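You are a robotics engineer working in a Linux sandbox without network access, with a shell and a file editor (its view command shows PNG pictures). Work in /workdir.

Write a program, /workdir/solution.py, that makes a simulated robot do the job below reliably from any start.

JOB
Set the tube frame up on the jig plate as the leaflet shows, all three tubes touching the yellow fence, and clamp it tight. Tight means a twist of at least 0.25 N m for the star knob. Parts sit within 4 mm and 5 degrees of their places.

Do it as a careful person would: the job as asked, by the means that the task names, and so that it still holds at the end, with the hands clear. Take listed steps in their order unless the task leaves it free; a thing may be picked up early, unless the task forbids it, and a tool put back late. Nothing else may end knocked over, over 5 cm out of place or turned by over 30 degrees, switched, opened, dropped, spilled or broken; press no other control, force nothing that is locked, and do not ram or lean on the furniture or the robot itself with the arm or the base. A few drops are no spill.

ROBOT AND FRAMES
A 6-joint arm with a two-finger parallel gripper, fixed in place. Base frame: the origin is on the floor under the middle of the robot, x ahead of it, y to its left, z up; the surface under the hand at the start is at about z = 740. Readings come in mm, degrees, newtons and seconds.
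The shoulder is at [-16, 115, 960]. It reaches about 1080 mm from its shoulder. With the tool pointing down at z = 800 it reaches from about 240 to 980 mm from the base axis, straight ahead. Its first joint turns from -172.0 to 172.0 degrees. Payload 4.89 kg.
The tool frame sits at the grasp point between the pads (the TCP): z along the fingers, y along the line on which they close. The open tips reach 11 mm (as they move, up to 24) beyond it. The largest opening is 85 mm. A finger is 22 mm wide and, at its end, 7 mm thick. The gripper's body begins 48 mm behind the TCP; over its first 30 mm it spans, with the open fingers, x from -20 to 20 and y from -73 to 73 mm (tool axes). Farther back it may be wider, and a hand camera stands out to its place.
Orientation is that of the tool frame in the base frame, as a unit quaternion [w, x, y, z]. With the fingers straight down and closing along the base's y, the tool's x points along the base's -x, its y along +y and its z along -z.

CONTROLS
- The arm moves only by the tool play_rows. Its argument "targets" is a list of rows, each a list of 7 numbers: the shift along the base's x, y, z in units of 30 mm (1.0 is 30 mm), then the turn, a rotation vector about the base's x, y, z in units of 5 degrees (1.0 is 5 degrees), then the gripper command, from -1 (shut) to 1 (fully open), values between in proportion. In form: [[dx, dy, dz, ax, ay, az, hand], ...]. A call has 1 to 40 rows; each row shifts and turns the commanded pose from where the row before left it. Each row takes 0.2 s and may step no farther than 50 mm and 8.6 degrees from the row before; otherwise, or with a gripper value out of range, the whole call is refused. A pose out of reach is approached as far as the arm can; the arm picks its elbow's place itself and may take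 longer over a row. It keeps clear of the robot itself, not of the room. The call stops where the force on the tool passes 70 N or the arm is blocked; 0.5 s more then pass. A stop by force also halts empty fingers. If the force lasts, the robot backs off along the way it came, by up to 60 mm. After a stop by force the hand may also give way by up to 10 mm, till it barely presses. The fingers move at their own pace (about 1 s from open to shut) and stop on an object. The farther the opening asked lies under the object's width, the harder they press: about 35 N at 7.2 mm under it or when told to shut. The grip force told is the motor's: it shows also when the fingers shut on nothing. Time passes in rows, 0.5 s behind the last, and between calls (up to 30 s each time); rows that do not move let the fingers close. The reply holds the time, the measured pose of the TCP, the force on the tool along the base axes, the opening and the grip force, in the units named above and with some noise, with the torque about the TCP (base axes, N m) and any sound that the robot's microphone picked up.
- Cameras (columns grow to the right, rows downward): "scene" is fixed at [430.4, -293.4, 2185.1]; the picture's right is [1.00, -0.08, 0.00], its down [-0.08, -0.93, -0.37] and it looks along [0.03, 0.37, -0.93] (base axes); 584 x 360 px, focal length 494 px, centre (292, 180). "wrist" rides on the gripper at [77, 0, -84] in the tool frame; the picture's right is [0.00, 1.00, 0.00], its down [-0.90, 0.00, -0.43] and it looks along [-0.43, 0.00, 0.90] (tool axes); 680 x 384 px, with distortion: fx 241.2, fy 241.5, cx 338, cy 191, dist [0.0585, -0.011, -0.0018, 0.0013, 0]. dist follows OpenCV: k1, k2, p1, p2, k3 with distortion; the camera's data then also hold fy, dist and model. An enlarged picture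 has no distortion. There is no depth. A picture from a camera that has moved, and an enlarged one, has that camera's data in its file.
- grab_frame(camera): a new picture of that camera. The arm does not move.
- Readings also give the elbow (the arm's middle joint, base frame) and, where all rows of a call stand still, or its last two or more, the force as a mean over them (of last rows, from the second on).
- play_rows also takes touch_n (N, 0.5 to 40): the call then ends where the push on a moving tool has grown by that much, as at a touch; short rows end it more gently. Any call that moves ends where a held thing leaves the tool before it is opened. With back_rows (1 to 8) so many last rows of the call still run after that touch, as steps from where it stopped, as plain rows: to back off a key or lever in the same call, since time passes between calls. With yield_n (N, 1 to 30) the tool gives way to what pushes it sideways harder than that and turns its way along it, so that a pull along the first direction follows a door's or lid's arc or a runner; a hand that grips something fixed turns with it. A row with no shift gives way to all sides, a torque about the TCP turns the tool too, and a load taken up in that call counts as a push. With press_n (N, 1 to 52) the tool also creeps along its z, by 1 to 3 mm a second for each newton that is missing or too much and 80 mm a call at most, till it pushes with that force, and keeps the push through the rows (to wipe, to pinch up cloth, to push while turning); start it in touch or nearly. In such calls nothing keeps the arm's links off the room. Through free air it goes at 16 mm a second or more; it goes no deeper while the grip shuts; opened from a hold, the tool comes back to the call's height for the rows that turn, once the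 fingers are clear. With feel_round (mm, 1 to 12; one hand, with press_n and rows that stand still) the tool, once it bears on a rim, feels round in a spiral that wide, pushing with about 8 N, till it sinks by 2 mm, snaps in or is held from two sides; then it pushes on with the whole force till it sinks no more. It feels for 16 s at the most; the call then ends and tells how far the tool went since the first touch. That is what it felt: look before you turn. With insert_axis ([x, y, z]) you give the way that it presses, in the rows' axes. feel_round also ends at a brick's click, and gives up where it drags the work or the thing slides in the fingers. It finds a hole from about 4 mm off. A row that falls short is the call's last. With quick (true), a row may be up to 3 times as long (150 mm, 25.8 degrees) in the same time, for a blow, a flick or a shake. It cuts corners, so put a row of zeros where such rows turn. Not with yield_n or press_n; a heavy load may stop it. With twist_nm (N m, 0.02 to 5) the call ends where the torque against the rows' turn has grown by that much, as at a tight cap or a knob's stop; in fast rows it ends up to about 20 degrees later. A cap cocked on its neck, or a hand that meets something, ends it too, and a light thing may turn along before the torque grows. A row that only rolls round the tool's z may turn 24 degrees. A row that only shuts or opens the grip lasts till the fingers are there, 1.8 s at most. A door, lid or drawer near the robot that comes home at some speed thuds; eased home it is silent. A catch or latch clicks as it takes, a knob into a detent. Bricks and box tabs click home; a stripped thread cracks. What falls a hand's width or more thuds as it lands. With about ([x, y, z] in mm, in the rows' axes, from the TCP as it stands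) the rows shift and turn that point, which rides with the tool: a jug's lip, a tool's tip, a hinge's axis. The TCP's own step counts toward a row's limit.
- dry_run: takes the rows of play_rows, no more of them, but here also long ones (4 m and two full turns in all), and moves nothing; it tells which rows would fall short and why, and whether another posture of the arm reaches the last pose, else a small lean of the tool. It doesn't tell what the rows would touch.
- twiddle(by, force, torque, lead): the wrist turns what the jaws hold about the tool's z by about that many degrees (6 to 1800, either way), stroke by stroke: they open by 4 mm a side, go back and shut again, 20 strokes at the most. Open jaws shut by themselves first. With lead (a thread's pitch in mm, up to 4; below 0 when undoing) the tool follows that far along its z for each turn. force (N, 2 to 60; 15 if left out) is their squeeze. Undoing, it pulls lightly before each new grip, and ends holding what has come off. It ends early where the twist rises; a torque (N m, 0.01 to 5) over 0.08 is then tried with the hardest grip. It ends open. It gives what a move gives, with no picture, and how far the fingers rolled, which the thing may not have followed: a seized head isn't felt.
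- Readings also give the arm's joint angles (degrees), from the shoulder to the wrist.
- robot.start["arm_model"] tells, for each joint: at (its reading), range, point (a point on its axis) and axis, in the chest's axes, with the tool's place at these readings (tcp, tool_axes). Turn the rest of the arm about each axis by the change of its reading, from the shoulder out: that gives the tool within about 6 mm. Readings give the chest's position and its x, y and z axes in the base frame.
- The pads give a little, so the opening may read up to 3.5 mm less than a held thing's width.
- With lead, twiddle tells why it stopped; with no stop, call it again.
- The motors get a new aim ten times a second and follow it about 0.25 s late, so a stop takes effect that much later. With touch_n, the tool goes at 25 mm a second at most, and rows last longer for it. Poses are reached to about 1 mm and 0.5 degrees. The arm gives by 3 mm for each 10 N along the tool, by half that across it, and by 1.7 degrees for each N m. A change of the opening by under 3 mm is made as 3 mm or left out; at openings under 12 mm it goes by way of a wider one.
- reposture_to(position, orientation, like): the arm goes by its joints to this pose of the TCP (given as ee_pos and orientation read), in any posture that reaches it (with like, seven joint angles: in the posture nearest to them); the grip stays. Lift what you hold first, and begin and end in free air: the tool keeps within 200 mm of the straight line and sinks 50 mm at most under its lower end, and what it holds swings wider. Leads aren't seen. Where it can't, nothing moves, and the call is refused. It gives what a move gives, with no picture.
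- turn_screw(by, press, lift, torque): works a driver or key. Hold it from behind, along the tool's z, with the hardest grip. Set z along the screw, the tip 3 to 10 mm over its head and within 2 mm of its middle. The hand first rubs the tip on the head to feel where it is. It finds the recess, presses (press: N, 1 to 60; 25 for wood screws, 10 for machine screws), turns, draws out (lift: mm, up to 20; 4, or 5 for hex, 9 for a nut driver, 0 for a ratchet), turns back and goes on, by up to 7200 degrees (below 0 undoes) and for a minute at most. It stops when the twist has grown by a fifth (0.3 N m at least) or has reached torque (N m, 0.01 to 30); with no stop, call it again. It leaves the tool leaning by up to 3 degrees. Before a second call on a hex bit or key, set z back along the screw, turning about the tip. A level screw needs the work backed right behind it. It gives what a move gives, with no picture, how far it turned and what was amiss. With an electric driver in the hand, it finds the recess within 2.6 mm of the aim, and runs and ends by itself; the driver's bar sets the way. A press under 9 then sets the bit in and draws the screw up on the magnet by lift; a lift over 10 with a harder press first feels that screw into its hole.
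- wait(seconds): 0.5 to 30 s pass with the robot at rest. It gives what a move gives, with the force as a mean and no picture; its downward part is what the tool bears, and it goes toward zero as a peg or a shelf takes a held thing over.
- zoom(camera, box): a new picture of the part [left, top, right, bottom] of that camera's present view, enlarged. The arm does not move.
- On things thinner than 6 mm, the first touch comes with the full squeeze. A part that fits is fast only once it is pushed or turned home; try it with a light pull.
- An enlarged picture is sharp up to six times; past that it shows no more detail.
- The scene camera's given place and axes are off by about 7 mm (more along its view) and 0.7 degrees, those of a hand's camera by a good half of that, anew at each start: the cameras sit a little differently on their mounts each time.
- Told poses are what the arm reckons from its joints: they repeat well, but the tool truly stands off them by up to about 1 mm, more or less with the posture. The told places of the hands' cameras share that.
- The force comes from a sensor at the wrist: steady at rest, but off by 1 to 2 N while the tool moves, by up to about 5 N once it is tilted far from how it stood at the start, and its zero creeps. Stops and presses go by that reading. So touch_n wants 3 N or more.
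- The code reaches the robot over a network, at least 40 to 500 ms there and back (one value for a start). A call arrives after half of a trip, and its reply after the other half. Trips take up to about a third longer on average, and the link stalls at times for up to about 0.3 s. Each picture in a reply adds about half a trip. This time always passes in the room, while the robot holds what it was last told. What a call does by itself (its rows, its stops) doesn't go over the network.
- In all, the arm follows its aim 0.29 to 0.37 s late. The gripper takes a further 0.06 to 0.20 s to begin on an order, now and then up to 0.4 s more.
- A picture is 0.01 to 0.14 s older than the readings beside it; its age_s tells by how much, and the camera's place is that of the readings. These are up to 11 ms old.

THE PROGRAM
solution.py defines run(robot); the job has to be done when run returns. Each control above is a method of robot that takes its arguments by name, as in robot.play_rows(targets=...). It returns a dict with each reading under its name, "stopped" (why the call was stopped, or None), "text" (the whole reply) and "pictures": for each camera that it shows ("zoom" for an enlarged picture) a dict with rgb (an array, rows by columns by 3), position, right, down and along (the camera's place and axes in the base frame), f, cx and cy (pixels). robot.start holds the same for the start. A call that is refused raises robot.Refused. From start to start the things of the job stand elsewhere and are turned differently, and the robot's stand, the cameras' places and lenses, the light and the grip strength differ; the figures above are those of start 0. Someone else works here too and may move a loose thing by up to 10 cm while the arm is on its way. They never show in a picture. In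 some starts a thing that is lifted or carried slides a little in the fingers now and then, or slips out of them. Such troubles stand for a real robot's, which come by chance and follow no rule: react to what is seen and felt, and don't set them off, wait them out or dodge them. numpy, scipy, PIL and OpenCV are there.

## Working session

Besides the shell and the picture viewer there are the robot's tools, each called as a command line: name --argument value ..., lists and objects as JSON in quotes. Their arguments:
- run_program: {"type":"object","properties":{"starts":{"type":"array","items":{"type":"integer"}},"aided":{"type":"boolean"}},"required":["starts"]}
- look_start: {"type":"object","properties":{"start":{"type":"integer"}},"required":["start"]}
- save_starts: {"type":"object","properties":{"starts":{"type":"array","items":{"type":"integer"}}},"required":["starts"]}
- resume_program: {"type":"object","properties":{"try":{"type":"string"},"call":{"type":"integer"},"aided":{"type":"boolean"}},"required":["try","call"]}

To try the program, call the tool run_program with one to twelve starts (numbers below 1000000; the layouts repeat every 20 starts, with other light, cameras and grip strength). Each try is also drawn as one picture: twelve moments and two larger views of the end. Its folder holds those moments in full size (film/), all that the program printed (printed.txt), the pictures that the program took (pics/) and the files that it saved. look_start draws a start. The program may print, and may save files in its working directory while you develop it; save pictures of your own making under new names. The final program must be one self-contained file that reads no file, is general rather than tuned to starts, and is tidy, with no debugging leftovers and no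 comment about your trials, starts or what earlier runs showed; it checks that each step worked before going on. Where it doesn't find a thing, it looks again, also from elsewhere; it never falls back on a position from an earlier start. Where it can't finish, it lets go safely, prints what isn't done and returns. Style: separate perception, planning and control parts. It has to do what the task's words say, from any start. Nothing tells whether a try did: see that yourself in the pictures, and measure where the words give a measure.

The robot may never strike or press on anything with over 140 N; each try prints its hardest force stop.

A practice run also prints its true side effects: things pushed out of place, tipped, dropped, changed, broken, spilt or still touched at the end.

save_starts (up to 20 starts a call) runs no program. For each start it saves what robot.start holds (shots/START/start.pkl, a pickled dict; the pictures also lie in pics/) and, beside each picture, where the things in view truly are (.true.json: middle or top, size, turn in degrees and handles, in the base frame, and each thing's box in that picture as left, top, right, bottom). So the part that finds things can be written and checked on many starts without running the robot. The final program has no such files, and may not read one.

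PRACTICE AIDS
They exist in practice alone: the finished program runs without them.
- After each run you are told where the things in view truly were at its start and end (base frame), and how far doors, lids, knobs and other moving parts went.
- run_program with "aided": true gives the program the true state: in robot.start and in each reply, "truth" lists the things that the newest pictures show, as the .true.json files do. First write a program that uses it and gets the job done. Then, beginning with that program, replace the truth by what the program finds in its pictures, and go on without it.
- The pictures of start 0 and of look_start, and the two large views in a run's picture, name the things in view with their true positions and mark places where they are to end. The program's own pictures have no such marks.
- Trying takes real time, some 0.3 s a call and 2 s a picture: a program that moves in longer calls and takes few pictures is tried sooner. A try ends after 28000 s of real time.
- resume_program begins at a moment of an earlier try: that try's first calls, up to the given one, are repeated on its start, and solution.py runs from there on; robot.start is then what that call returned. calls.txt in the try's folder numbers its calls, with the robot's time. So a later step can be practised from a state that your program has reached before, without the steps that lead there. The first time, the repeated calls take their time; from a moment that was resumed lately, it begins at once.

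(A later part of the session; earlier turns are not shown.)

```bash
cd /workdir/dev && cat p2_parts.py
```

```text
# ======================================================================================
# Perception: fitting a part's outline
# ======================================================================================

FLAT = (30.0, 30.0, 0.01, 0.01, 0.01, 30.0)
LEVEL = (30.0, 30.0, 10.0, 0.01, 0.01, 30.0)
FREE = (30.0, 30.0, 10.0, 10.0, 10.0, 30.0)
NEAR = (3.0, 2.0, 1.5)


def outline(view, part):
    """Points along the part's silhouette, their outward directions in the picture and their side (0 to 3)."""
    hull = part.shape.hull
    corners = part.pose.apply(hull)
    uv = view.project(corners)
    start = cv2.convexHull(uv.astype(np.float32), returnPoints=False).ravel()
    end = np.roll(start, -1)
    along = uv[end] - uv[start]
    normals = along[:, ::-1] * [1, -1] / np.maximum(np.linalg.norm(along, axis=1), 1e-6)[:, None]
    normals *= np.sign(np.sum(normals * (uv[start] - uv[start].mean(axis=0)), axis=1))[:, None]
    lengths = np.linalg.norm(corners[end] - corners[start], axis=1)
    lengths *= np.linalg.norm(hull[end, :2] - hull[start, :2], axis=1) < part.shape.longest_edge
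    weights = np.minimum(lengths, 60.0)
    marks = np.concatenate([[0], np.cumsum(weights)])
    stations = (np.arange(72) + 0.5) / 72 * marks[-1]
    edge = np.searchsorted(marks, stations) - 1
    share = (stations - marks[edge]) / weights[edge]
    points = corners[start[edge]] + share[:, None] * (corners[end[edge]] - corners[start[edge]])
    angles = np.degrees(np.arctan2(normals[:, 1], normals[:, 0]))
    sides = np.round((angles[edge] - angles[lengths.argmax()]) / 90).astype(int) % 4
    return points, normals[edge], sides


def edge_offsets(view, shape, points, normals, window):
    """How far outside each outline point (mm) the tint falls off most steeply; NaN where it does not."""
    scale = view.mm_per_pixel(points)
    reach = np.maximum(window / scale, 3.0)
    steps = np.linspace(-1, 1, 41)
    uv = view.project(points)[:, None] + normals[:, None] * (reach[:, None] * steps)[..., None]
    image = view.tinted(shape.tint)
    ahead, behind = (cv2.remap(image, *np.moveaxis((uv + shift * normals[:, None]).astype(np.float32), -1, 0),
                               cv2.INTER_LINEAR, borderMode=cv2.BORDER_REPLICATE) for shift in (1.2, -1.2))
    fall = ndimage.gaussian_filter1d(behind - ahead, 1.5, axis=1, mode="nearest")
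    best = (fall * np.exp(-0.7 * steps ** 2)).argmax(axis=1)
    rows = np.arange(len(points))
    near = np.clip(best[:, None] + np.arange(-4, 5), 0, 40)
    best = near[rows, fall[rows[:, None], near].argmax(axis=1)]
    inner = np.clip(best, 1, 39)
    left, peak, right = (fall[rows, inner + k] for k in (-1, 0, 1))
    fraction = np.clip(0.5 * (left - right) / np.minimum(left - 2 * peak + right, -1e-9), -1, 1)
    offsets = ((steps[inner] + fraction / 20) * reach + shape.shrinkage) * scale
    return np.where((peak > 0.04) & (best == inner), offsets, np.nan)


def fit_part(views, part, freedom, solids, axes=np.eye(3), windows=(6.0, 4.0, 2.5, 1.5, 1.2)):
    """Move a part until its outline lies on the edges in the views.

    `freedom` is the expected size of the three shifts and three turns about `axes`; `solids`
    may hide some of the outline.
    """
    stiffness = np.diag(1 / np.square(freedom))
    change, pose = np.zeros(6), part.pose
    for window in windows:
        normal_matrix, gradient = stiffness.copy(), -stiffness @ change
        for view in views:
            points, normals, _ = outline(view, Part(part.shape, pose))
            offsets = edge_offsets(view, part.shape, points, normals, window)
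            good = np.isfinite(offsets) & view.shows(points, solids + Part(part.shape, pose).blinds())
            points, normals, offsets = points[good], normals[good], offsets[good]
            flat = (view.project(points) - view.centre) / view.f
            pushes = np.column_stack([normals, -np.sum(normals * flat, axis=1)]) @ view.camera.R.T
            jacobian = np.column_stack([pushes @ axes, np.radians(np.cross(points - pose.p, pushes)) @ axes])
            weights = 1 / (1 + (offsets / (0.4 * window)) ** 2) ** 2 / 0.5 ** 2
            normal_matrix += jacobian.T @ (jacobian * weights[:, None])
            gradient += jacobian.T @ (offsets * weights)
        change = change + np.linalg.solve(normal_matrix, gradient)
        pose = Pose(part.pose.p + axes @ change[:3], rotation(axes @ change[3:]) @ part.pose.R)
    return Part(part.shape, pose)


def outline_hits(view, part, solids):
    """For the points of the outline that the view shows: how well each lies on an edge (0 to 1), and its side."""
    points, normals, sides = outline(view, part)
    shown = view.shows(points, solids + part.blinds())
    offsets = np.nan_to_num(edge_offsets(view, part.shape, points, normals, 2.0), nan=9.0)
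    hits = np.exp(-0.5 * (offsets / np.maximum(0.6, 0.9 * view.mm_per_pixel(points))) ** 2)
    return hits[shown], sides[shown]


def strict_support(view, part, solids, least_sides=3):
    """Mean of how well the whole outline, and its worst side, lie on edges; 0 if too few sides are shown."""
    hits, sides = outline_hits(view, part, solids)
    by_side = [hits[sides == side].mean() for side in range(4) if np.sum(sides == side) >= 3]
    return float(hits.mean() + min(by_side)) / 2 if len(by_side) >= least_sides else 0.0


def plain_support(views, part, solids, least_points=24):
    """The share of the outline, as far as the views show it, that lies on edges; too few points count against it."""
    hits = np.concatenate([outline_hits(view, part, solids)[0] for view in views])
    return float(hits.sum() / max(len(hits), least_points))


def full_support(views, part, solids):
    """High only if one view shows the part all round, and a second one agrees."""
    all_round = max(strict_support(view, part, solids, 3 if part.shape.is_round else 4) for view in views)
    return 0.6 * all_round + 0.4 * plain_support(views, part, solids, least_points=110)


def contrast(view, part):
    """How much brighter the tint is just inside the outline than outside: a quick, forgiving score."""
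    points, normals, _ = outline(view, part)
    uv, step = view.project(points), normals * (2.5 / view.mm_per_pixel(points))[:, None]
    inside, outside = view.read(np.array([uv - step, uv + step]), view.tinted(part.shape.tint))
    return float(np.clip(np.nan_to_num(inside - outside), -0.1, 0.3).mean())


def shank_evidence(views, part):
    """For a pin, how much more of bare steel shows where its shank should be than at its other end."""
    if part.shape is not PIN:
        return 0.0
    spots = np.array([[x, y, -z] for x, y in ((0, 0), (3, 0), (-3, 0), (0, 3), (0, -3)) for z in (17, 20, 23)])
    _, saturation, value = hsv_of(np.hstack([view.sample(part.pose.apply([spots, -spots])) for view in views]))
    shank, other_end = np.mean((saturation < 0.27) * value, axis=1)
    return float(shank - other_end)


# ======================================================================================
# Perception: finding things on the bench
# ======================================================================================

CELL = 2.0


def bench_grid(jig, z):
    """Points of the level z (jig frame) over the bench, rows along y and columns along x."""
    x, y = np.meshgrid(np.arange(*BENCH_X, CELL), np.arange(*BENCH_Y, CELL))
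    return jig.apply(np.stack([x, y, np.full_like(x, z)], axis=-1))


def turned_maps(maps, yaw):
    """Maps turned so that the direction yaw runs along their rows, and the way back for a (column, row)."""
    height, width = maps[0].shape
    cosine, sine = np.abs(heading(yaw)[:2])
    size = (int(width * cosine + height * sine), int(width * sine + height * cosine))
    matrix = cv2.getRotationMatrix2D((width / 2, height / 2), yaw, 1.0)
    matrix[:, 2] += np.array(size) / 2 - [width / 2, height / 2]
    back = cv2.invertAffineTransform(matrix)
    return [cv2.warpAffine(image, matrix, size) for image in maps], lambda cell: back @ np.append(cell, 1.0)


def strip_mean(image, x, y):
    """For each cell, the mean over the strip that spans x and y (mm) from it."""
    size = (max(1, round((x[1] - x[0]) / CELL)), max(1, round((y[1] - y[0]) / CELL)))
    shift = [-round(span[0] / CELL + 0.01) - cells // 2 for span, cells in zip((x, y), size)]
    return np.roll(cv2.blur(image, size, borderType=cv2.BORDER_CONSTANT), shift, axis=(1, 0))


def peaks(score, least):
    """(score, (column, row)) of the best cell of each region that scores at least so much."""
    return [(score[cells[:, 1].astype(int), cells[:, 0].astype(int)].max(),
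             cells[score[cells[:, 1].astype(int), cells[:, 0].astype(int)].argmax()])
            for cells in blobs(score > least, 1)]


def wood_mask(view):
    hue, saturation, value = hsv_of(view.rgb)
    return ((hue > 18) & (hue < 50) & (saturation > 0.24) & (saturation < 0.66) & (value > 0.2)).astype(np.float32)


def find_table(views, jig):
    """Outline (jig frame) of the wooden top round the jig."""
    grid = bench_grid(jig, -PLATE_HEIGHT)
    wood = np.max([np.nan_to_num(view.sample(grid, wood_mask(view))) for view in views], axis=0) > 0.5
    cells = max(blobs(cv2.morphologyEx(wood.astype(np.uint8), cv2.MORPH_OPEN, disc(6)), 1), key=len)
    return cv2.convexHull((cells * CELL + [BENCH_X[0], BENCH_Y[0]]).astype(np.float32))


def find_leaflet(views, jig):
    """Frame of the leaflet, from its white lower edge with wood before it and at its ends; or None."""
    grid = bench_grid(jig, -PLATE_HEIGHT)
    woods, whites = [], []
    for view in views:
        _, saturation, value = hsv_of(view.rgb)
        wood = wood_mask(view)
        white = (saturation < 0.2) & (value > 0.85 * np.median(value[wood > 0]))
        woods.append(np.nan_to_num(view.sample(grid, wood)))
        whites.append(np.nan_to_num(view.sample(grid, white.astype(np.float32))))
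    maps = [np.max(woods, axis=0), np.max(whites, axis=0)]
    half = LEAFLET_WIDTH / 2
    best, best_score = None, 0.55
    for yaw in np.arange(-45, 45.1, 1.0):
        (wood, white), back = turned_maps(maps, yaw)
        edge = np.minimum(strip_mean(white, (-half, half), (1, 7)), strip_mean(wood, (-half, half), (-7, -1)))
        ends = strip_mean(wood, (-half - 40, -half - 10), (0, 12)) + strip_mean(wood, (half + 10, half + 40), (0, 12))
        board = 1 - strip_mean(wood, (60 - half, half - 60), (30, 90))
        score = edge * (0.25 + 0.375 * ends) * np.minimum(board / 0.7, 1)
        if score.max() > best_score:
            place = back(np.unravel_index(score.argmax(), score.shape)[::-1]) * CELL + [BENCH_X[0], BENCH_Y[0]]
            best, best_score = jig @ Pose.flat([*place, -PLATE_HEIGHT], yaw), score.max()
    return best


@dataclass
class Spot:
    """Something in a view that may be a part: the pixels of its two ends, and the levels on which it may lie flat."""
    view: View
    shape: Shape
    ends: np.ndarray
    levels: list

    def at(self, z):
        """Its ends, were they at the height z."""
        return self.view.on_level(self.ends, z)

    def flat_poses(self):
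        """The ways in which it may rest on its levels."""
        poses = []
        for level, (axes, height) in product(self.levels, self.shape.rests):
            top = TUBE_SIDE / 2 if self.shape in TUBES else 0.0
            one, other = self.at(level + height + top)
            if not self.shape.is_round:
                yaws = [bearing(other - one)]
            elif abs(axes[2, 2]) < 0.5:
                yaws = np.arange(0, 360, 45)
            else:
                yaws = (0, 20, 40) if self.shape is KNOB else (0,)
            poses += [Pose((one + other) / 2 - UP * top, turn(UP, yaw) @ axes) for yaw in yaws]
        return poses

    def tumbled_poses(self, heights):
        """Poses at these heights, tilted in any way, in which the part would cover the spot."""
        shape, poses = self.shape, []
        if shape.is_round:
            centres = [self.at(z).mean(axis=0) for z in heights]
            for tilt, spin in product(np.arange(0, 181, 22.5), (0, 30) if shape is KNOB else (0,)):
                for yaw in np.linspace(0, 360, max(1, round(16 * np.sin(np.radians(tilt)))), endpoint=False):
                    axes = turn(UP, yaw) @ turn(LEFT, tilt) @ turn(UP, spin)
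                    poses += [Pose(centre + axes[:, 2] * (4.0 if shape is KNOB else 0.0), axes) for centre in centres]
            return poses
        for one, other in product(*np.swapaxes([self.at(z) for z in heights], 0, 1)):
            spare = np.linalg.norm(other - one) - shape.length
            if abs(spare) < 20:
                along = (other - one) / (shape.length + spare)
                frame = turn(UP, bearing(along)) @ turn(LEFT, angle_between(along, UP) - 90)
                for roll, shift in product(range(-60, 91, 30) if shape is BAR else (-40, -20, 0, 20, 40),
                                           {0.0} if abs(spare) < 6 else {-spare / 2, spare / 2}):
                    axes = frame @ turn(FORWARD, roll)
                    poses.append(Pose((one + other) / 2 + along * shift - axes @ shape.hull.mean(axis=0), axes))
        return poses


def tube_strips(view, jig, z, shapes, both_ends):
    """(shape, ends) of the bright, colourless strips at the level z that are as large as a tube."""
    grid = bench_grid(jig, z - jig.p[2])
    colours = view.sample(grid)
    rows, columns = np.nonzero(np.isfinite(colours[..., 0]))
    if not len(rows) or not shapes:
        return []
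    window = np.s_[rows.min():rows.max() + 1, columns.min():columns.max() + 1]
    colours, grid = colours[window], grid[window]
    _, saturation, _ = hsv_of(colours)
    blue = np.nan_to_num(colours[..., 2]) / max(float(np.nanmedian(colours[..., 2])), 30.0)
    plain = ((saturation < 0.27) & (blue > 0.8)).astype(np.float32)
    side, found = TUBE_SIDE / 2, []
    for yaw in np.arange(0, 180, 3.0):
        (bright, grey), back = turned_maps([blue, plain], yaw)
        for shape in shapes:
            half = shape.length / 2
            sides = [strip_mean(bright, (-half, half), sorted((s * (side - 7), s * (side - 1))))
                     - strip_mean(bright, (-half, half), sorted((s * (side + 1), s * (side + 7)))) for s in (-1, 1)]
            ends = [strip_mean(bright, sorted((s * (half - 7), s * (half - 1))), (-10, 10))
                    - strip_mean(bright, sorted((s * (half + 1), s * (half + 7))), (-10, 10)) for s in (-1, 1)]
            score = np.minimum(np.minimum(*sides), np.minimum(*ends) if both_ends else np.mean(ends, axis=0))
            for value, cell in peaks(score * (strip_mean(grey, (4 - half, half - 4), (-9, 9)) > 0.93), 0.12):
                centre = grid[0, 0] + jig.R[:, :2] @ back(cell) * CELL
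                found.append((value, shape, centre + np.outer((-half, half), heading(jig.yaw + yaw))))
    strips = []
    for _, shape, ends in sorted(found, key=lambda entry: -entry[0]):
        if all(shape is not other or np.linalg.norm(np.mean(ends - known, axis=0)) > 20 for other, known in strips):
            strips.append((shape, ends))
    return strips


def colour_patches(view, shape, z):
    """Ends, at the level z, of the regions that have the colour and size of a pin, the bar or the knob."""
    pixel = view.mm_per_pixel(view.on_level(np.array(view.rgb.shape[1::-1]) / 2, z))
    hue, saturation, value = hsv_of(cv2.GaussianBlur(view.rgb, (0, 0), 1.0))
    if shape is PIN:
        mask = (np.abs(wrap(hue - 3)) < 13) & (saturation > 0.45) & (value > 0.15)
    elif shape is BAR:
        mask = (np.abs(hue - 222) < 22) & (saturation > 0.42) & (value > 0.15)
    else:
        fine, coarse = (cv2.morphologyEx(value, cv2.MORPH_CLOSE, disc(min(radius / pixel, 60))) for radius in (10, 32))
        mask = (fine < 0.8 * coarse) & (saturation < 0.3) & (value < 0.5)
    mask = cv2.morphologyEx(mask.astype(np.uint8), cv2.MORPH_OPEN, disc(max(1, (6 if shape is KNOB else 2) / pixel)))
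    patches = []
    for pixels in blobs(mask, (900 if shape is BAR else 200) / pixel ** 2):
        centre, length, _, yaw = bounding_rectangle(view.on_level(pixels, z))
        if 0.5 < length / shape.length < 2.4:
            patches.append(np.append(centre, z) + np.outer((-length / 2, length / 2), heading(yaw)))
    return patches


def overlap(one, other):
    """Whether two sightings claim the same place."""
    crossing = not one.shape.is_round and abs(one.pose.R[:, 0] @ other.pose.R[:, 0]) < 0.9
    alike = one.shape.tint is other.shape.tint and not crossing
    return any(solid.distance(np.append(b.pose.p[:2], (a if alike else b).pose.p[2])) < 4
               for a, b in ((one, other), (other, one)) for solid in a.solids())


def distinct(parts):
    """The best sighting of each place."""
    kept = []
    for part in sorted(parts, key=lambda part: -part.support):
        if not any(overlap(part, other) for other in kept):
            kept.append(part)
    return kept


# ======================================================================================
# Perception: what is known of the bench
# ======================================================================================

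SURE = 0.7
SURE_TUMBLED = 0.55


class Bench:
    """The fixed things, the parts that are mounted, and the loose parts where they were last seen."""

    def __init__(self, jig):
        self.jig = jig
        self.table_z = jig.p[2] - PLATE_HEIGHT
        self.table = None
        self.fixtures = [solid.placed(jig) for solid in jig_solids()]
        self.leaflet = []
        self.loose = []
        self.mounted = {}

    def parts(self, but=None):
        return [part for part in self.loose + list(self.mounted.values()) if part is not but]

    def missing(self):
        """The kinds of part of which not all are accounted for."""
        return [shape for shape in SHAPES if sum(part.shape is shape for part in self.parts()) < shape.count]

    def open_steps(self):
        return [step for step in STEPS if step not in self.mounted]

    def solids(self, but=None):
        """Everything that stands on the table."""
        return self.fixtures + self.leaflet + [solid for part in self.parts(but) for solid in part.solids()]

    def blocks(self):
        """Plate, fence, rack and leaflet."""
        plate, fence, _, _, rack, _ = self.fixtures
        return [plate, fence, rack] + self.leaflet[:1]

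    def hiding(self, shape, parts):
        """The solids that may hide the outline of such a part; where two tubes meet, no edge shows either."""
        return self.blocks() + [solid.grown((4, 4, 12)) if shape in TUBES and part.shape in TUBES else solid
                                for part in parts for solid in part.solids()]

    def from_edge(self, point):
        """How far inside of the table's edge a point is."""
        return cv2.pointPolygonTest(self.table, tuple(map(float, self.jig.local(point)[:2])), True)

    def off_plate(self, points):
        """How far outside of the plate each point is, seen from above."""
        x, y, _ = self.jig.local(points).T
        return np.max([PLATE_X[0] - x, x - PLATE_X[1], np.abs(y) - PLATE_Y[1]], axis=0)

    def strays(self):
        """The loose parts that lie on or over the plate, the uppermost first."""
        found = [part for part in self.loose if self.off_plate(part.points()).min() < -4]
        return sorted(found, key=lambda part: -part.pose.p[2])

    def levels_at(self, point):
        """The heights on which a part near this point may lie flat."""
        outside = self.off_plate(point)
        return [z for z, possible in ((self.table_z, outside > -30), (self.jig.p[2], outside < 20)) if possible]

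    # ---- loose parts

    def spots(self, view, shapes, tumbled=False):
        """The things in a view that may be parts of these kinds."""
        found, tubes = [], [shape for shape in TUBES if shape in shapes]
        for level in self.jig.p[2] + np.array((-18, 0, 18, 36) if tumbled else (-PLATE_HEIGHT, 0)):
            found += [(shape, ends, [level])
                      for shape, ends in tube_strips(view, self.jig, level + TUBE_SIDE, tubes, both_ends=not tumbled)
                      if tumbled or level in self.levels_at(ends.mean(axis=0))]
        for shape in (PIN, BAR, KNOB):
            if shape in shapes:
                found += [(shape, ends, self.levels_at(ends.mean(axis=0)))
                          for ends in colour_patches(view, shape, self.table_z + 15)]
        return [Spot(view, shape, view.project(ends), levels) for shape, ends, levels in found
                if self.from_edge(ends.mean(axis=0)) > -60 and view.shows(ends.mean(axis=0)[None], self.leaflet)[0]]

    @staticmethod
    def explained(spot, parts):
        """Whether one of these parts is what the spot shows."""
        def covers(part):
            ends = spot.at(part.pose.p[2] + part.shape.hull[:, 2].mean())
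            points = ends.mean(axis=0) if part.shape.is_round else ends * 0.75 + ends[::-1] * 0.25
            return np.max(part.solids()[0].distance(points)) < 5
        return any(part.shape.tint is spot.shape.tint and covers(part) for part in parts)

    def witnesses(self, spot, views):
        """The nearest views that show the spot."""
        middle = spot.at(max(spot.levels) + 15).mean(axis=0)
        showing = [view for view in views if view is spot.view or view.shows(middle[None], self.blocks())[0]]
        return sorted(showing, key=lambda view: view.mm_per_pixel(middle))[:4]

    def identify(self, spot, views):
        """Of the ways in which the spot's part may lie flat, the one that the views bear out best."""
        shape, hiding = spot.shape, self.hiding(spot.shape, self.mounted.values())
        fits = [fit_part([spot.view], Part(shape, pose), FLAT, hiding) for pose in spot.flat_poses()]
        for part in fits:
            part.support = strict_support(spot.view, part, hiding)
        best = max(fits, key=lambda part: part.support)
        if best.support < 0.35:
            return Part(shape, best.pose, best.support / 2)
        views = self.witnesses(spot, views)
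        fits = [fit_part(views, part, FLAT, hiding, windows=NEAR) for part in fits if part.support > 0.6 * best.support]
        for part in fits:
            part.support = full_support(views, part, hiding)
        bias = 0.04 if len(views) > 1 else 0.15
        return max(fits, key=lambda part: part.support + bias * part.pose.R[2, 2] + 0.2 * shank_evidence(views, part))

    def identify_tumbled(self, spot, views):
        """The pose, of all that a fallen part may have, that the views bear out best."""
        views, hiding = self.witnesses(spot, views), self.blocks() + [s for part in self.parts() for s in part.solids()]
        starts = [Part(spot.shape, pose) for pose in spot.tumbled_poses(self.table_z + np.arange(8, 112, 7))]
        starts = [part for part in starts if clearance(part.pose.p, hiding) > 0]
        starts.sort(key=lambda part: -sum(contrast(view, part) for view in views))
        fits = [fit_part(views, part, FREE, hiding) for part in starts[:14]]
        fits += [Part(PIN, part.pose @ Pose(NOUGHT, turn(LEFT, 180))) for part in fits if part.shape is PIN]
        for part in fits:
            body = part.pose.apply(part.shape.solids[0].skin(12.0))
            sunk = min(clearance(body, self.blocks()).min(), body[:, 2].min() - self.table_z) < -4
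            part.support = 0.0 if sunk else plain_support(views, part, hiding, least_points=110)
        return max(fits, key=lambda part: part.support + 0.2 * shank_evidence(views, part), default=None)

    def is_gone(self, part, view):
        """Whether the view shows the part's place, and the part is not there."""
        hiding = self.hiding(part.shape, self.parts(but=part))
        return (view.shows(outline(view, part)[0], hiding).mean() > 0.9
                and strict_support(view, fit_part([view], part, FLAT, hiding, windows=NEAR), hiding) < 0.25)

    def add(self, part):
        """Take a sighting of a part in place of the older ones."""
        if any(self.holds(step, part) for step in self.mounted):
            return
        self.loose = [other for other in self.loose if not overlap(part, other)] + [part]
        for step, other in list(self.mounted.items()):
            if other.shape is part.shape and overlap(part, other):
                self.unmount(step)
        for step in self.open_steps()[:1]:
            if self.holds(step, part):
                self.loose.remove(part)
                self.mounted[step] = part

    def update(self, views, witnesses=()):
        """Bring the parts that lie flat up to date; returns the doubtful sightings, the likeliest first."""
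        shapes, fits = {step.shape for step in self.open_steps()}, []
        for view in views:
            for spot in self.spots(view, shapes):
                if not self.explained(spot, [part for part in fits if part.support > 0.8] + list(self.mounted.values())):
                    fits.append(self.identify(spot, [*views, *witnesses]))
        fits = distinct(fits)
        self.loose = [part for part in self.loose if not any(self.is_gone(part, view) for view in views)]
        for part in fits:
            if part.support > SURE:
                self.add(part)
        return [part for part in fits if not any(overlap(part, known) for known in self.parts())]

    def find_tumbled(self, views):
        """Look in the views for the missing parts, however they may lie."""
        for view in views:
            spots = [spot for spot in self.spots(view, self.missing(), tumbled=True)
                     if not self.explained(spot, self.parts())]
            for part in distinct(filter(None, (self.identify_tumbled(spot, views) for spot in spots[:8]))):
                if part.support > SURE_TUMBLED and part.shape in self.missing():
                    self.add(part.righted())

    def refine(self, part, views):
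        """Let a part that was taken to lie flat be tilted or raised, if the views say so."""
        hiding = self.hiding(part.shape, self.parts(but=part))
        free = fit_part(views, part, FREE, hiding, windows=NEAR)
        differs = distance(free.pose, part.pose) > 2.5 or angle_between(free.pose.R[:, 2], part.pose.R[:, 2]) > 5
        if differs and plain_support(views, free, hiding) > plain_support(views, part, hiding):
            part.pose = free.pose

    def resight(self, part, view):
        """A part that should lie where it was last seen, as this view shows it."""
        hiding = self.hiding(part.shape, self.parts(but=part))
        seen = fit_part([view], part, FLAT, hiding, windows=(4.0, 2.5, 1.5))
        seen.support = plain_support([view], seen, hiding)
        return seen

    # ---- mounted parts

    def miss(self, step, part):
        """How far a part is off a step's place: the shift in the jig frame, and the angle."""
        local = self.jig.inverse() @ part.pose
        skew = 0.0 if part.shape.is_round else abs(wrap(local.yaw - step.place.yaw, 180))
        return local.p - step.place.p, max(skew, part.tilt / 2 if part.shape.is_round else part.tilt)

    def holds(self, step, part):
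        """Whether this is the step's part, and near enough to its place."""
        shift, angle = self.miss(step, part)
        return part.shape is step.shape and bool(np.all(np.abs(shift) < step.play)) and angle < 4

    def unmount(self, step):
        """Forget where a step's part is; those that went on after it have to come off again."""
        del self.mounted[step]
        for later in STEPS[STEPS.index(step):]:
            if later in self.mounted and later.shape is not step.shape:
                self.loose.append(self.mounted.pop(later))

    def review(self, views):
        """Check in views of the jig that the mounted parts are at their places."""
        for step in reversed(STEPS):
            if step in self.mounted:
                known = self.mounted[step]
                hiding = self.hiding(step.shape, self.parts(but=known))
                starts = [known.pose, self.jig @ step.place]
                if step.shape is KNOB:
                    starts = [pose @ Pose.flat(NOUGHT, yaw) for pose in starts for yaw in (0, 20, 40)]
                fits = [fit_part(views, Part(step.shape, pose), LEVEL, hiding) for pose in starts]
                for part in fits:
                    part.support = plain_support(views, part, hiding)
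                self.mounted[step] = max(fits, key=lambda part: part.support)
                if self.mounted[step].support < 0.45 or not self.holds(step, self.mounted[step]):
                    self.unmount(step)
```

```bash
cd /workdir/dev && cat p3_plan.py p3b_plan.py
```

```text
# ======================================================================================
# Planning: the arm's reach
# ======================================================================================

class Reach:
    """Which tool poses the arm can take, from the link lengths in its model."""

    def __init__(self, start):
        model = start["arm_model"]
        chest = Pose(np.array(start["chest position"], float), np.array(start["chest axes"], float).T)
        points, axes = np.array(model["point"], float), np.array(model["axis"], float)
        crossing = points[6] + axes[6] * ((points[5] - points[6]) @ axes[6])

        def across(vector):
            return float(np.linalg.norm(np.cross(vector, axes[1])))

        self.shoulder = chest.apply([points[0][0], points[0][1], points[1][2]])
        self.arm_length = across(points[3] - points[1]) + across(points[4] - points[3])
        self.side_offset = float((crossing - points[0]) @ axes[1])
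        self.wrist_length = across(crossing - points[4])
        self.hand_length = float(np.linalg.norm(model["tcp"] - crossing))

    def wrist(self, pose):
        """The first joint's angle and the centres of the three wrist housings, from the hand back."""
        last = pose.p - pose.R[:, 2] * self.hand_length
        out = last - self.shoulder
        base = bearing(out) - np.degrees(np.arcsin(np.clip(self.side_offset / np.hypot(out[0], out[1]), -1, 1)))
        sideways = heading(base + 90)
        link = np.cross(pose.R[:, 2], sideways)
        middle = last - link / max(np.linalg.norm(link), 1e-6) * self.wrist_length
        return base, np.array([last, middle, middle - sideways * self.side_offset])

    def allows(self, pose, spare=14.0):
        base, (last, middle, first) = self.wrist(pose)
        stretch = np.linalg.norm(first - self.shoulder)
        roll = np.degrees(np.arccos(np.clip(pose.R[:, 0] @ (middle - last) / self.wrist_length, -1, 1)))
        return (230 < stretch < self.arm_length - spare and roll < 165
                and abs(pose.R[:, 2] @ heading(base + 90)) < 0.85 and abs(self.yaw(pose) - base) < 165)

    def yaw(self, pose):
        """The tool's yaw, counted from the middle of the last joint's range."""
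        base, _ = self.wrist(pose)
        return base + wrap(bearing(pose.R[:, 1]) - 90 - base)

    def between(self, start, goal, stride, swing):
        """Even steps from one pose to another that turn the wrist the way on which it has room."""
        yaws = [self.yaw(pose) for pose in (start, goal)]
        rests = [turn(UP, -yaw) @ pose.R for yaw, pose in zip(yaws, (start, goal))]
        tilt, spin, shift = rotation_vector(rests[1] @ rests[0].T), yaws[1] - yaws[0], goal.p - start.p
        count = int(np.ceil(max(np.linalg.norm(shift) / stride, (abs(spin) + np.linalg.norm(tilt)) / swing, 1)))
        return [Pose(start.p + t * shift, turn(UP, yaws[0] + t * spin) @ rotation(t * tilt) @ rests[0])
                for t in np.linspace(0, 1, count + 1)]


def viewpoint(target, yaw, distance, lean=0.0, slant=12.0):
    """Tool pose whose camera sees the target at this distance, `slant` degrees off the tool's axis."""
    axes = tool_down(yaw, lean)
    sight = np.array([-np.sin(np.radians(slant)), 0.0, np.cos(np.radians(slant))])
    return Pose(target - axes @ (CAMERA_IN_TOOL + distance * sight), axes)


# ======================================================================================
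# Planning: grips
# ======================================================================================

LARGEST_OFFSET = {LONG_TUBE: 75, SHORT_TUBE: 45, BAR: 60}
MOUNTING_OFFSET = {LONG_TUBE: 46, SHORT_TUBE: 23, BAR: 16}


@dataclass
class Grip:
    """The part's pose in the tool frame, and its width between the pads."""
    held: Pose
    width: float
    cost: float


def level_frame(axis):
    """Axes with x along this one and y level."""
    return turn(UP, bearing(axis)) @ turn(LEFT, angle_between(axis, UP) - 90)


def grip_frames(part):
    """(frame, width, half height, offsets, leans) of the ways to set the pads against a part.

    The pads close along the frame's y; its z points away from what the part lies on.
    """
    shape, pose = part.shape, part.pose
    length, width, height = shape.size
    leans = (0, -12, 12, -24, 24, -36, 45, -45)
    if not shape.is_round:
        on_side = part.tilt > 45 and abs(pose.R[2, 1]) > abs(pose.R[2, 2])
        axes = pose.R @ turn(FORWARD, -90 * np.sign(pose.R[2, 1]) * on_side)
        offsets = [LARGEST_OFFSET[shape] * FORWARD * share for share in np.linspace(-1, 1, 13)]
        sizes = (height, width / 2) if on_side else (width, height / 2)
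        return [(Pose(pose.p, axes @ turn(UP, yaw)), *sizes, offsets, leans) for yaw in (0, 180)]
    if abs(pose.R[2, 2]) > 0.7:
        axes = pose.R @ turn(LEFT, 180 * (pose.R[2, 2] < 0))
        return [(Pose(pose.p, axes @ turn(UP, yaw)), width, height / 2, [NOUGHT], leans)
                for yaw in range(0, 360, 60 if shape is KNOB else 15)]
    axes, stem = level_frame(pose.R[:, 2]), 2 * shape.solids[1].half[2]
    across = [(Pose(pose.p, axes @ turn(UP, yaw)), length, width / 2, [NOUGHT, 2 * heading(yaw), 4 * heading(yaw)],
               (0, 45, -45, 52, -52, 38, -38, 25, -25)) for yaw in (0, 180)]
    endwise = [(Pose(pose.apply(-UP * stem / 2), axes @ turn(UP, yaw)), height + stem, width / 2,
                [NOUGHT, 4 * FORWARD, -4 * FORWARD], (0,)) for yaw in (90, -90)]
    return across + endwise


def grips(part):
    """The ways to take a part between the pads, cheapest first."""
    found = []
    for frame, width, half, offsets, leans in grip_frames(part):
        depths = np.arange(half - 2.5, 5 if part.shape.is_round and 45 < part.tilt < 135 else 7.9 - half, -3.0)
        for lean, depth, offset in product(leans, depths, offsets):
            axes = tool_down(0, lean)
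            bite = (depth - 11 * abs(axes[2, 0])) / -axes[2, 2]
            tool = frame @ Pose(offset + axes[:, 2] * (bite - tip_reach(width)), axes)
            if tool.R[2, 2] < -0.55:
                cost = (0.12 * (depths[0] - depth) + 0.04 * (abs(lean) + angle_between(tool.R[:, 2], -UP))
                        + 0.04 * abs(offset[0]) + 0.3 * (offset[0] > 0) + 4 * abs(tool.R[2, 1]))
                found.append(Grip(tool.inverse() @ part.pose, width, cost))
    return sorted(found, key=lambda grip: grip.cost)


def way_out(tool):
    """The direction, as near to straight up as may be, in which the pads slide off what is between them."""
    way = UP - tool.R[:, 1] * tool.R[2, 1]
    return way / np.linalg.norm(way)


def equivalents(shape, pose):
    """The poses that differ from this one only by the part's own symmetry."""
    return [Pose(pose.p, pose.R @ turn(UP, angle)) for angle in range(0, 360, 15 if shape.is_round else 180)]


# ======================================================================================
# Planning: places and ways
# ======================================================================================

PALM_POINTS = np.concatenate([solid.skin(14.0) for solid in palm_solids()])
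WRIST_RADIUS = 70.0
LEAST_GAP = 1.4
RELEASE = 8.0
CARRY_HEIGHT, TRAVEL_HEIGHT = 46.0, 90.0
TIPPING_BAR = (turn(FORWARD, 50), 14.5)


@lru_cache(maxsize=None)
def finger_points(opening, spacing=4.0):
    return np.concatenate([solid.skin(spacing) for solid in finger_solids(opening)])


@dataclass
class Transfer:
    """Take a part with this grip, the fingers `opening` apart before they shut, and bring it to `goal`."""
    part: Part
    grip: Grip
    opening: float
    goal: Pose
    cost: float

    @property
    def pick(self):
        return self.part.pose @ self.grip.held.inverse()


@dataclass
class Shove:
    """Push a part along: the shut fingers go down at `start` and move by `shift`."""
    part: Part
    start: Pose
    shift: np.ndarray


class Planner:
    """Chooses tool poses that the arm can take and at which the hand touches nothing."""

    def __init__(self, bench, reach):
        self.bench, self.reach = bench, reach
        self.failed_picks = []

    def room(self, tool, opening, but=None, load=None, spacing=4.0):
        """The least gap between the hand, with its load, and the things on the table."""
        near = [solid for solid in self.bench.solids(but) if solid.distance(tool.p) < 240]
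        points = tool.apply(finger_points(round(opening), spacing))
        if load:
            points = np.concatenate([points, tool.apply(load.points())])
        palm = tool.apply(PALM_POINTS)
        if min(points[:, 2].min(), palm[:, 2].min() - 8) < self.bench.table_z + LEAST_GAP:
            return -1.0
        return min(clearance(points, near).min(), clearance(palm, near).min() - 8,
                   clearance(self.reach.wrist(tool)[1], self.bench.leaflet).min() - WRIST_RADIUS)

    def strain(self, tool):
        """A cost for turning the wrist far from the middle of its range."""
        return abs(self.reach.yaw(tool) - self.reach.wrist(tool)[0]) / 180

    def reaches(self, tool):
        return self.reach.allows(tool) and self.reach.allows(tool.shifted(UP * 40), spare=6.0)

    def failures(self, tool):
        """How often a pick much like this one has failed."""
        return sum(distance(tool, other) < 20 and abs(tool.R[:, 1] @ other.R[:, 1]) > 0.9 for other in self.failed_picks)

    def best_opening(self, part, tool, width):
        """(the gap on either side of the fingers, their opening) for going down round a part."""
        if self.room(tool, width, but=part) < LEAST_GAP:
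            return -1.0, width
        return max((min(self.room(tool, width + extra, but=part), extra / 2), width + extra) for extra in (16, 11, 7))

    def best_goal(self, grip, goals, but=None):
        """(cost, goal) for setting down a part that is held with this grip, or None."""
        tools = [(goal @ grip.held.inverse(), goal) for goal in goals]
        options = [(self.strain(tool) + 3 * (1 + tool.R[2, 2]) + 4 * abs(tool.R[2, 1]), tool, goal) for tool, goal in tools
                   if tool.R[2, 2] < -0.6 and (abs(tool.R[2, 1]) < 0.2 or abs(goal.R[2, 1]) > 0.5) and abs(tool.R[2, 1]) < 0.7]
        best = None
        for cost, tool, goal in sorted(options, key=lambda option: option[0]):
            if best and cost >= best[0]:
                break
            if self.reaches(tool):
                gap = self.room(tool, grip.width + RELEASE, but=but)
                cost += 0.4 * max(0.0, 3 - gap)
                if gap > LEAST_GAP and not (best and best[0] < cost):
                    best = cost, goal
        return best

    def transfer(self, part, choices, goals):
        """The best of these grips for bringing a part to one of the goals, or None."""
        best = None
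        for grip in choices:
            if best and grip.cost >= best.cost:
                break
            tool = part.pose @ grip.held.inverse()
            cost = grip.cost + self.strain(tool) + 3 * self.failures(tool)
            if (best and cost >= best.cost) or not self.reaches(tool):
                continue
            gap, opening = self.best_opening(part, tool, grip.width)
            goal = gap > LEAST_GAP and self.best_goal(grip, goals, but=part)
            if goal:
                cost += goal[0] + 0.5 * max(0.0, 6 - gap)
                if not best or cost < best.cost:
                    best = Transfer(part, grip, opening, goal[1], cost)
        return best

    def mounting(self, part, step):
        """The best way to bring a part that lies the right way up straight to its place, or None."""
        def steady(grip):
            lean = angle_between(grip.held.R[:, 2], -UP)
            offset = 0.0 if part.shape.is_round else abs((grip.held.p - UP * tip_reach(grip.width)) @ grip.held.R[:, 0])
            return lean < (1 if part.shape is KNOB else 25) and offset <= MOUNTING_OFFSET.get(part.shape, 0.0)

        if part.tilt > 5:
            return None
        goals = equivalents(part.shape, self.bench.jig @ step.place.shifted(step.landing))
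        return self.transfer(part, filter(steady, grips(part)), goals)

    def allows_from(self, part, pose, plan):
        """Whether the plan would find a way if the part lay at this pose."""
        actual, part.pose = part.pose, pose
        possible = plan(part) is not None
        part.pose = actual
        return possible

    def free_places(self, part, rest):
        """Poses on open table, near to the part, in which it rests in the given way."""
        bench, (axes, height) = self.bench, rest
        others = bench.solids(but=part)
        spots = bench.jig.apply([[x, y, height - PLATE_HEIGHT] for x in range(-460, 441, 30) for y in range(-160, 141, 30)])
        spots = spots[(clearance(spots, others) > 55) & (clearance(spots, bench.leaflet) > 100)]
        spots = [spot for spot in spots if bench.from_edge(spot) > 85
                 and self.reach.allows(Pose(spot + UP * 100, tool_down(bearing(spot))), spare=40.0)]
        places = []
        for spot in sorted(spots, key=lambda spot: np.linalg.norm(spot - part.pose.p)):
            for yaw in range(0, 360, 45):
                moved = Part(part.shape, Pose(spot, turn(UP, bench.jig.yaw + yaw) @ axes))
                if clearance(moved.points(), others).min() > 28 and min(map(bench.from_edge, moved.points()[::20])) > 50:
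                    places.append(moved.pose)
            if len(places) >= 24:
                break
        return places

    def better_places(self, part):
        """For each way of resting that is no worse than the part's own, best first: poses on open table."""
        rests = part.shape.rests
        now = int(np.argmin([abs(axes[2, 2] - part.pose.R[2, 2]) for axes, _ in rests]))
        rests = rests[:now + 1]
        if part.shape is BAR and now:
            rests.insert(1, TIPPING_BAR)
        for rest in rests:
            yield [goal for pose in self.free_places(part, rest) for goal in equivalents(part.shape, pose)]

    def relocation(self, part):
        """A way to set the part down on open table, turned as far the right way up as can be; or None."""
        choices = grips(part)
        return next(filter(None, (self.transfer(part, choices, goals) for goals in self.better_places(part))), None)

    def shove(self, part):
        """A way to push a tube or the bar lengthwise to where it can be taken; or None."""
        if part.shape.is_round:
            return None
        others, bottom = self.bench.solids(but=part), part.points()[:, 2].min()
        for length, sign in product(range(30, 260, 20), (1, -1)):
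            way = sign * heading(part.pose.yaw)
            end = part.pose.p - sign * part.pose.R[:, 0] * part.shape.length / 2
            tips = np.append((end - way * (11 + 6))[:2], bottom + end[2] - part.pose.p[2] + 3 + 100 * abs(part.pose.R[2, 0]))
            lane = np.concatenate([part.points() + way * gone + UP * 4 for gone in np.linspace(0, length, 8)])
            if clearance(lane, others).min() < -1.0 or min(map(self.bench.from_edge, lane[::40])) < 10:
                continue
            for yaw in sorted((bearing(way), bearing(-way)), key=lambda yaw: self.strain(Pose(tips, tool_down(yaw)))):
                start = Pose(tips + UP * tip_reach(0), tool_down(yaw))
                tools = [start.shifted(way * gone) for gone in np.linspace(0, length + 6, 8)]
                if (all(self.reaches(tool) and self.room(tool, 0, but=part) > LEAST_GAP for tool in tools)
                        and self.allows_from(part, part.pose.shifted(way * length), self.relocation)):
                    return Shove(part, start, way * (length + 6))
        return None

    def vantages(self, target, away):
        """Up to three tool poses from which the camera looks at the target along different lines, steepest first."""
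        outward = self.reach.wrist(Pose(target, tool_down(0)))[0]
        options = []
        for yaw, lean, slant in product((0, 45, -45, 90, -90), (0, -15, 15, -30, -45), (10, 18)):
            tool = viewpoint(target, outward + yaw, away, lean, slant)
            eye = tool.apply(CAMERA_IN_TOOL)
            sight = (eye - target) / away
            if self.reach.allows(tool) and clearance(np.linspace(target, eye, 20), self.bench.leaflet).min() > 12:
                options.append((angle_between(sight, UP) + abs(yaw) / 9 + abs(lean) / 5, sight, tool))
        chosen = []
        for _, sight, tool in sorted(options, key=lambda option: option[0]):
            if all(angle_between(sight, other) > 22 for other, _ in chosen) and self.room(tool, 85, spacing=12.0) > 20:
                chosen.append((sight, tool))
                if len(chosen) == 3:
                    break
        return [tool for _, tool in chosen]

    def raised(self, tool, z):
        """The pose at the height z, drawn towards the arm's base if it is out of reach there."""
        tool = tool.shifted(UP * (z - tool.p[2]))
        inward = heading(bearing(self.reach.shoulder - tool.p))
        return next((pose for pose in (tool.shifted(inward * back) for back in range(0, 200, 5))
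                     if self.reach.allows(pose, spare=6.0)), tool)

    def clear_height(self, tool, opening, load, margin):
        """The least height, from the pose's own up, at which the hand and its load pass over what is below."""
        lowest = tool.apply(load.points() if load else finger_points(round(opening), 12.0))[:, 2].min()
        floor = tool.p[2] + max(0.0, self.bench.table_z + (CARRY_HEIGHT if load else TRAVEL_HEIGHT) - lowest)
        for z in floor + np.array([0, 8, 16, 24, 32, 42, 54, 70, 90, 120, 160, 220]):
            if self.room(self.raised(tool, z), opening, load=load, spacing=12.0) > margin:
                break
        return z

    def route(self, start, goal, opening, load=None):
        """Poses of a way through free air that rises as far as the things under it ask."""
        margin = min(12.0, *(self.room(end, opening, load=load, spacing=12.0) - 1.5 for end in (start, goal)))
        hub = self.bench.jig.apply([0, -90, 120])
        for corners in ([start, goal], [start, Pose(hub, start.R), Pose(hub, goal.R), goal]):
            line = [pose for a, b in zip(corners, corners[1:]) for pose in self.reach.between(a, b, 16.0, 6.0)]
            heights = np.array([self.clear_height(pose, opening, load, max(margin, 4.0)) for pose in line])
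            apart = np.abs(np.subtract.outer(np.arange(len(line)), np.arange(len(line))))
            way = [self.raised(pose, z) for pose, z in zip(line, np.max(heights - 8.0 * np.maximum(apart - 1, 0), axis=1))]
            if all(self.reach.allows(pose, spare=4.0) for pose in way):
                break
        return (way if load else way[:-1:2] + way[-1:]) + [goal]
```

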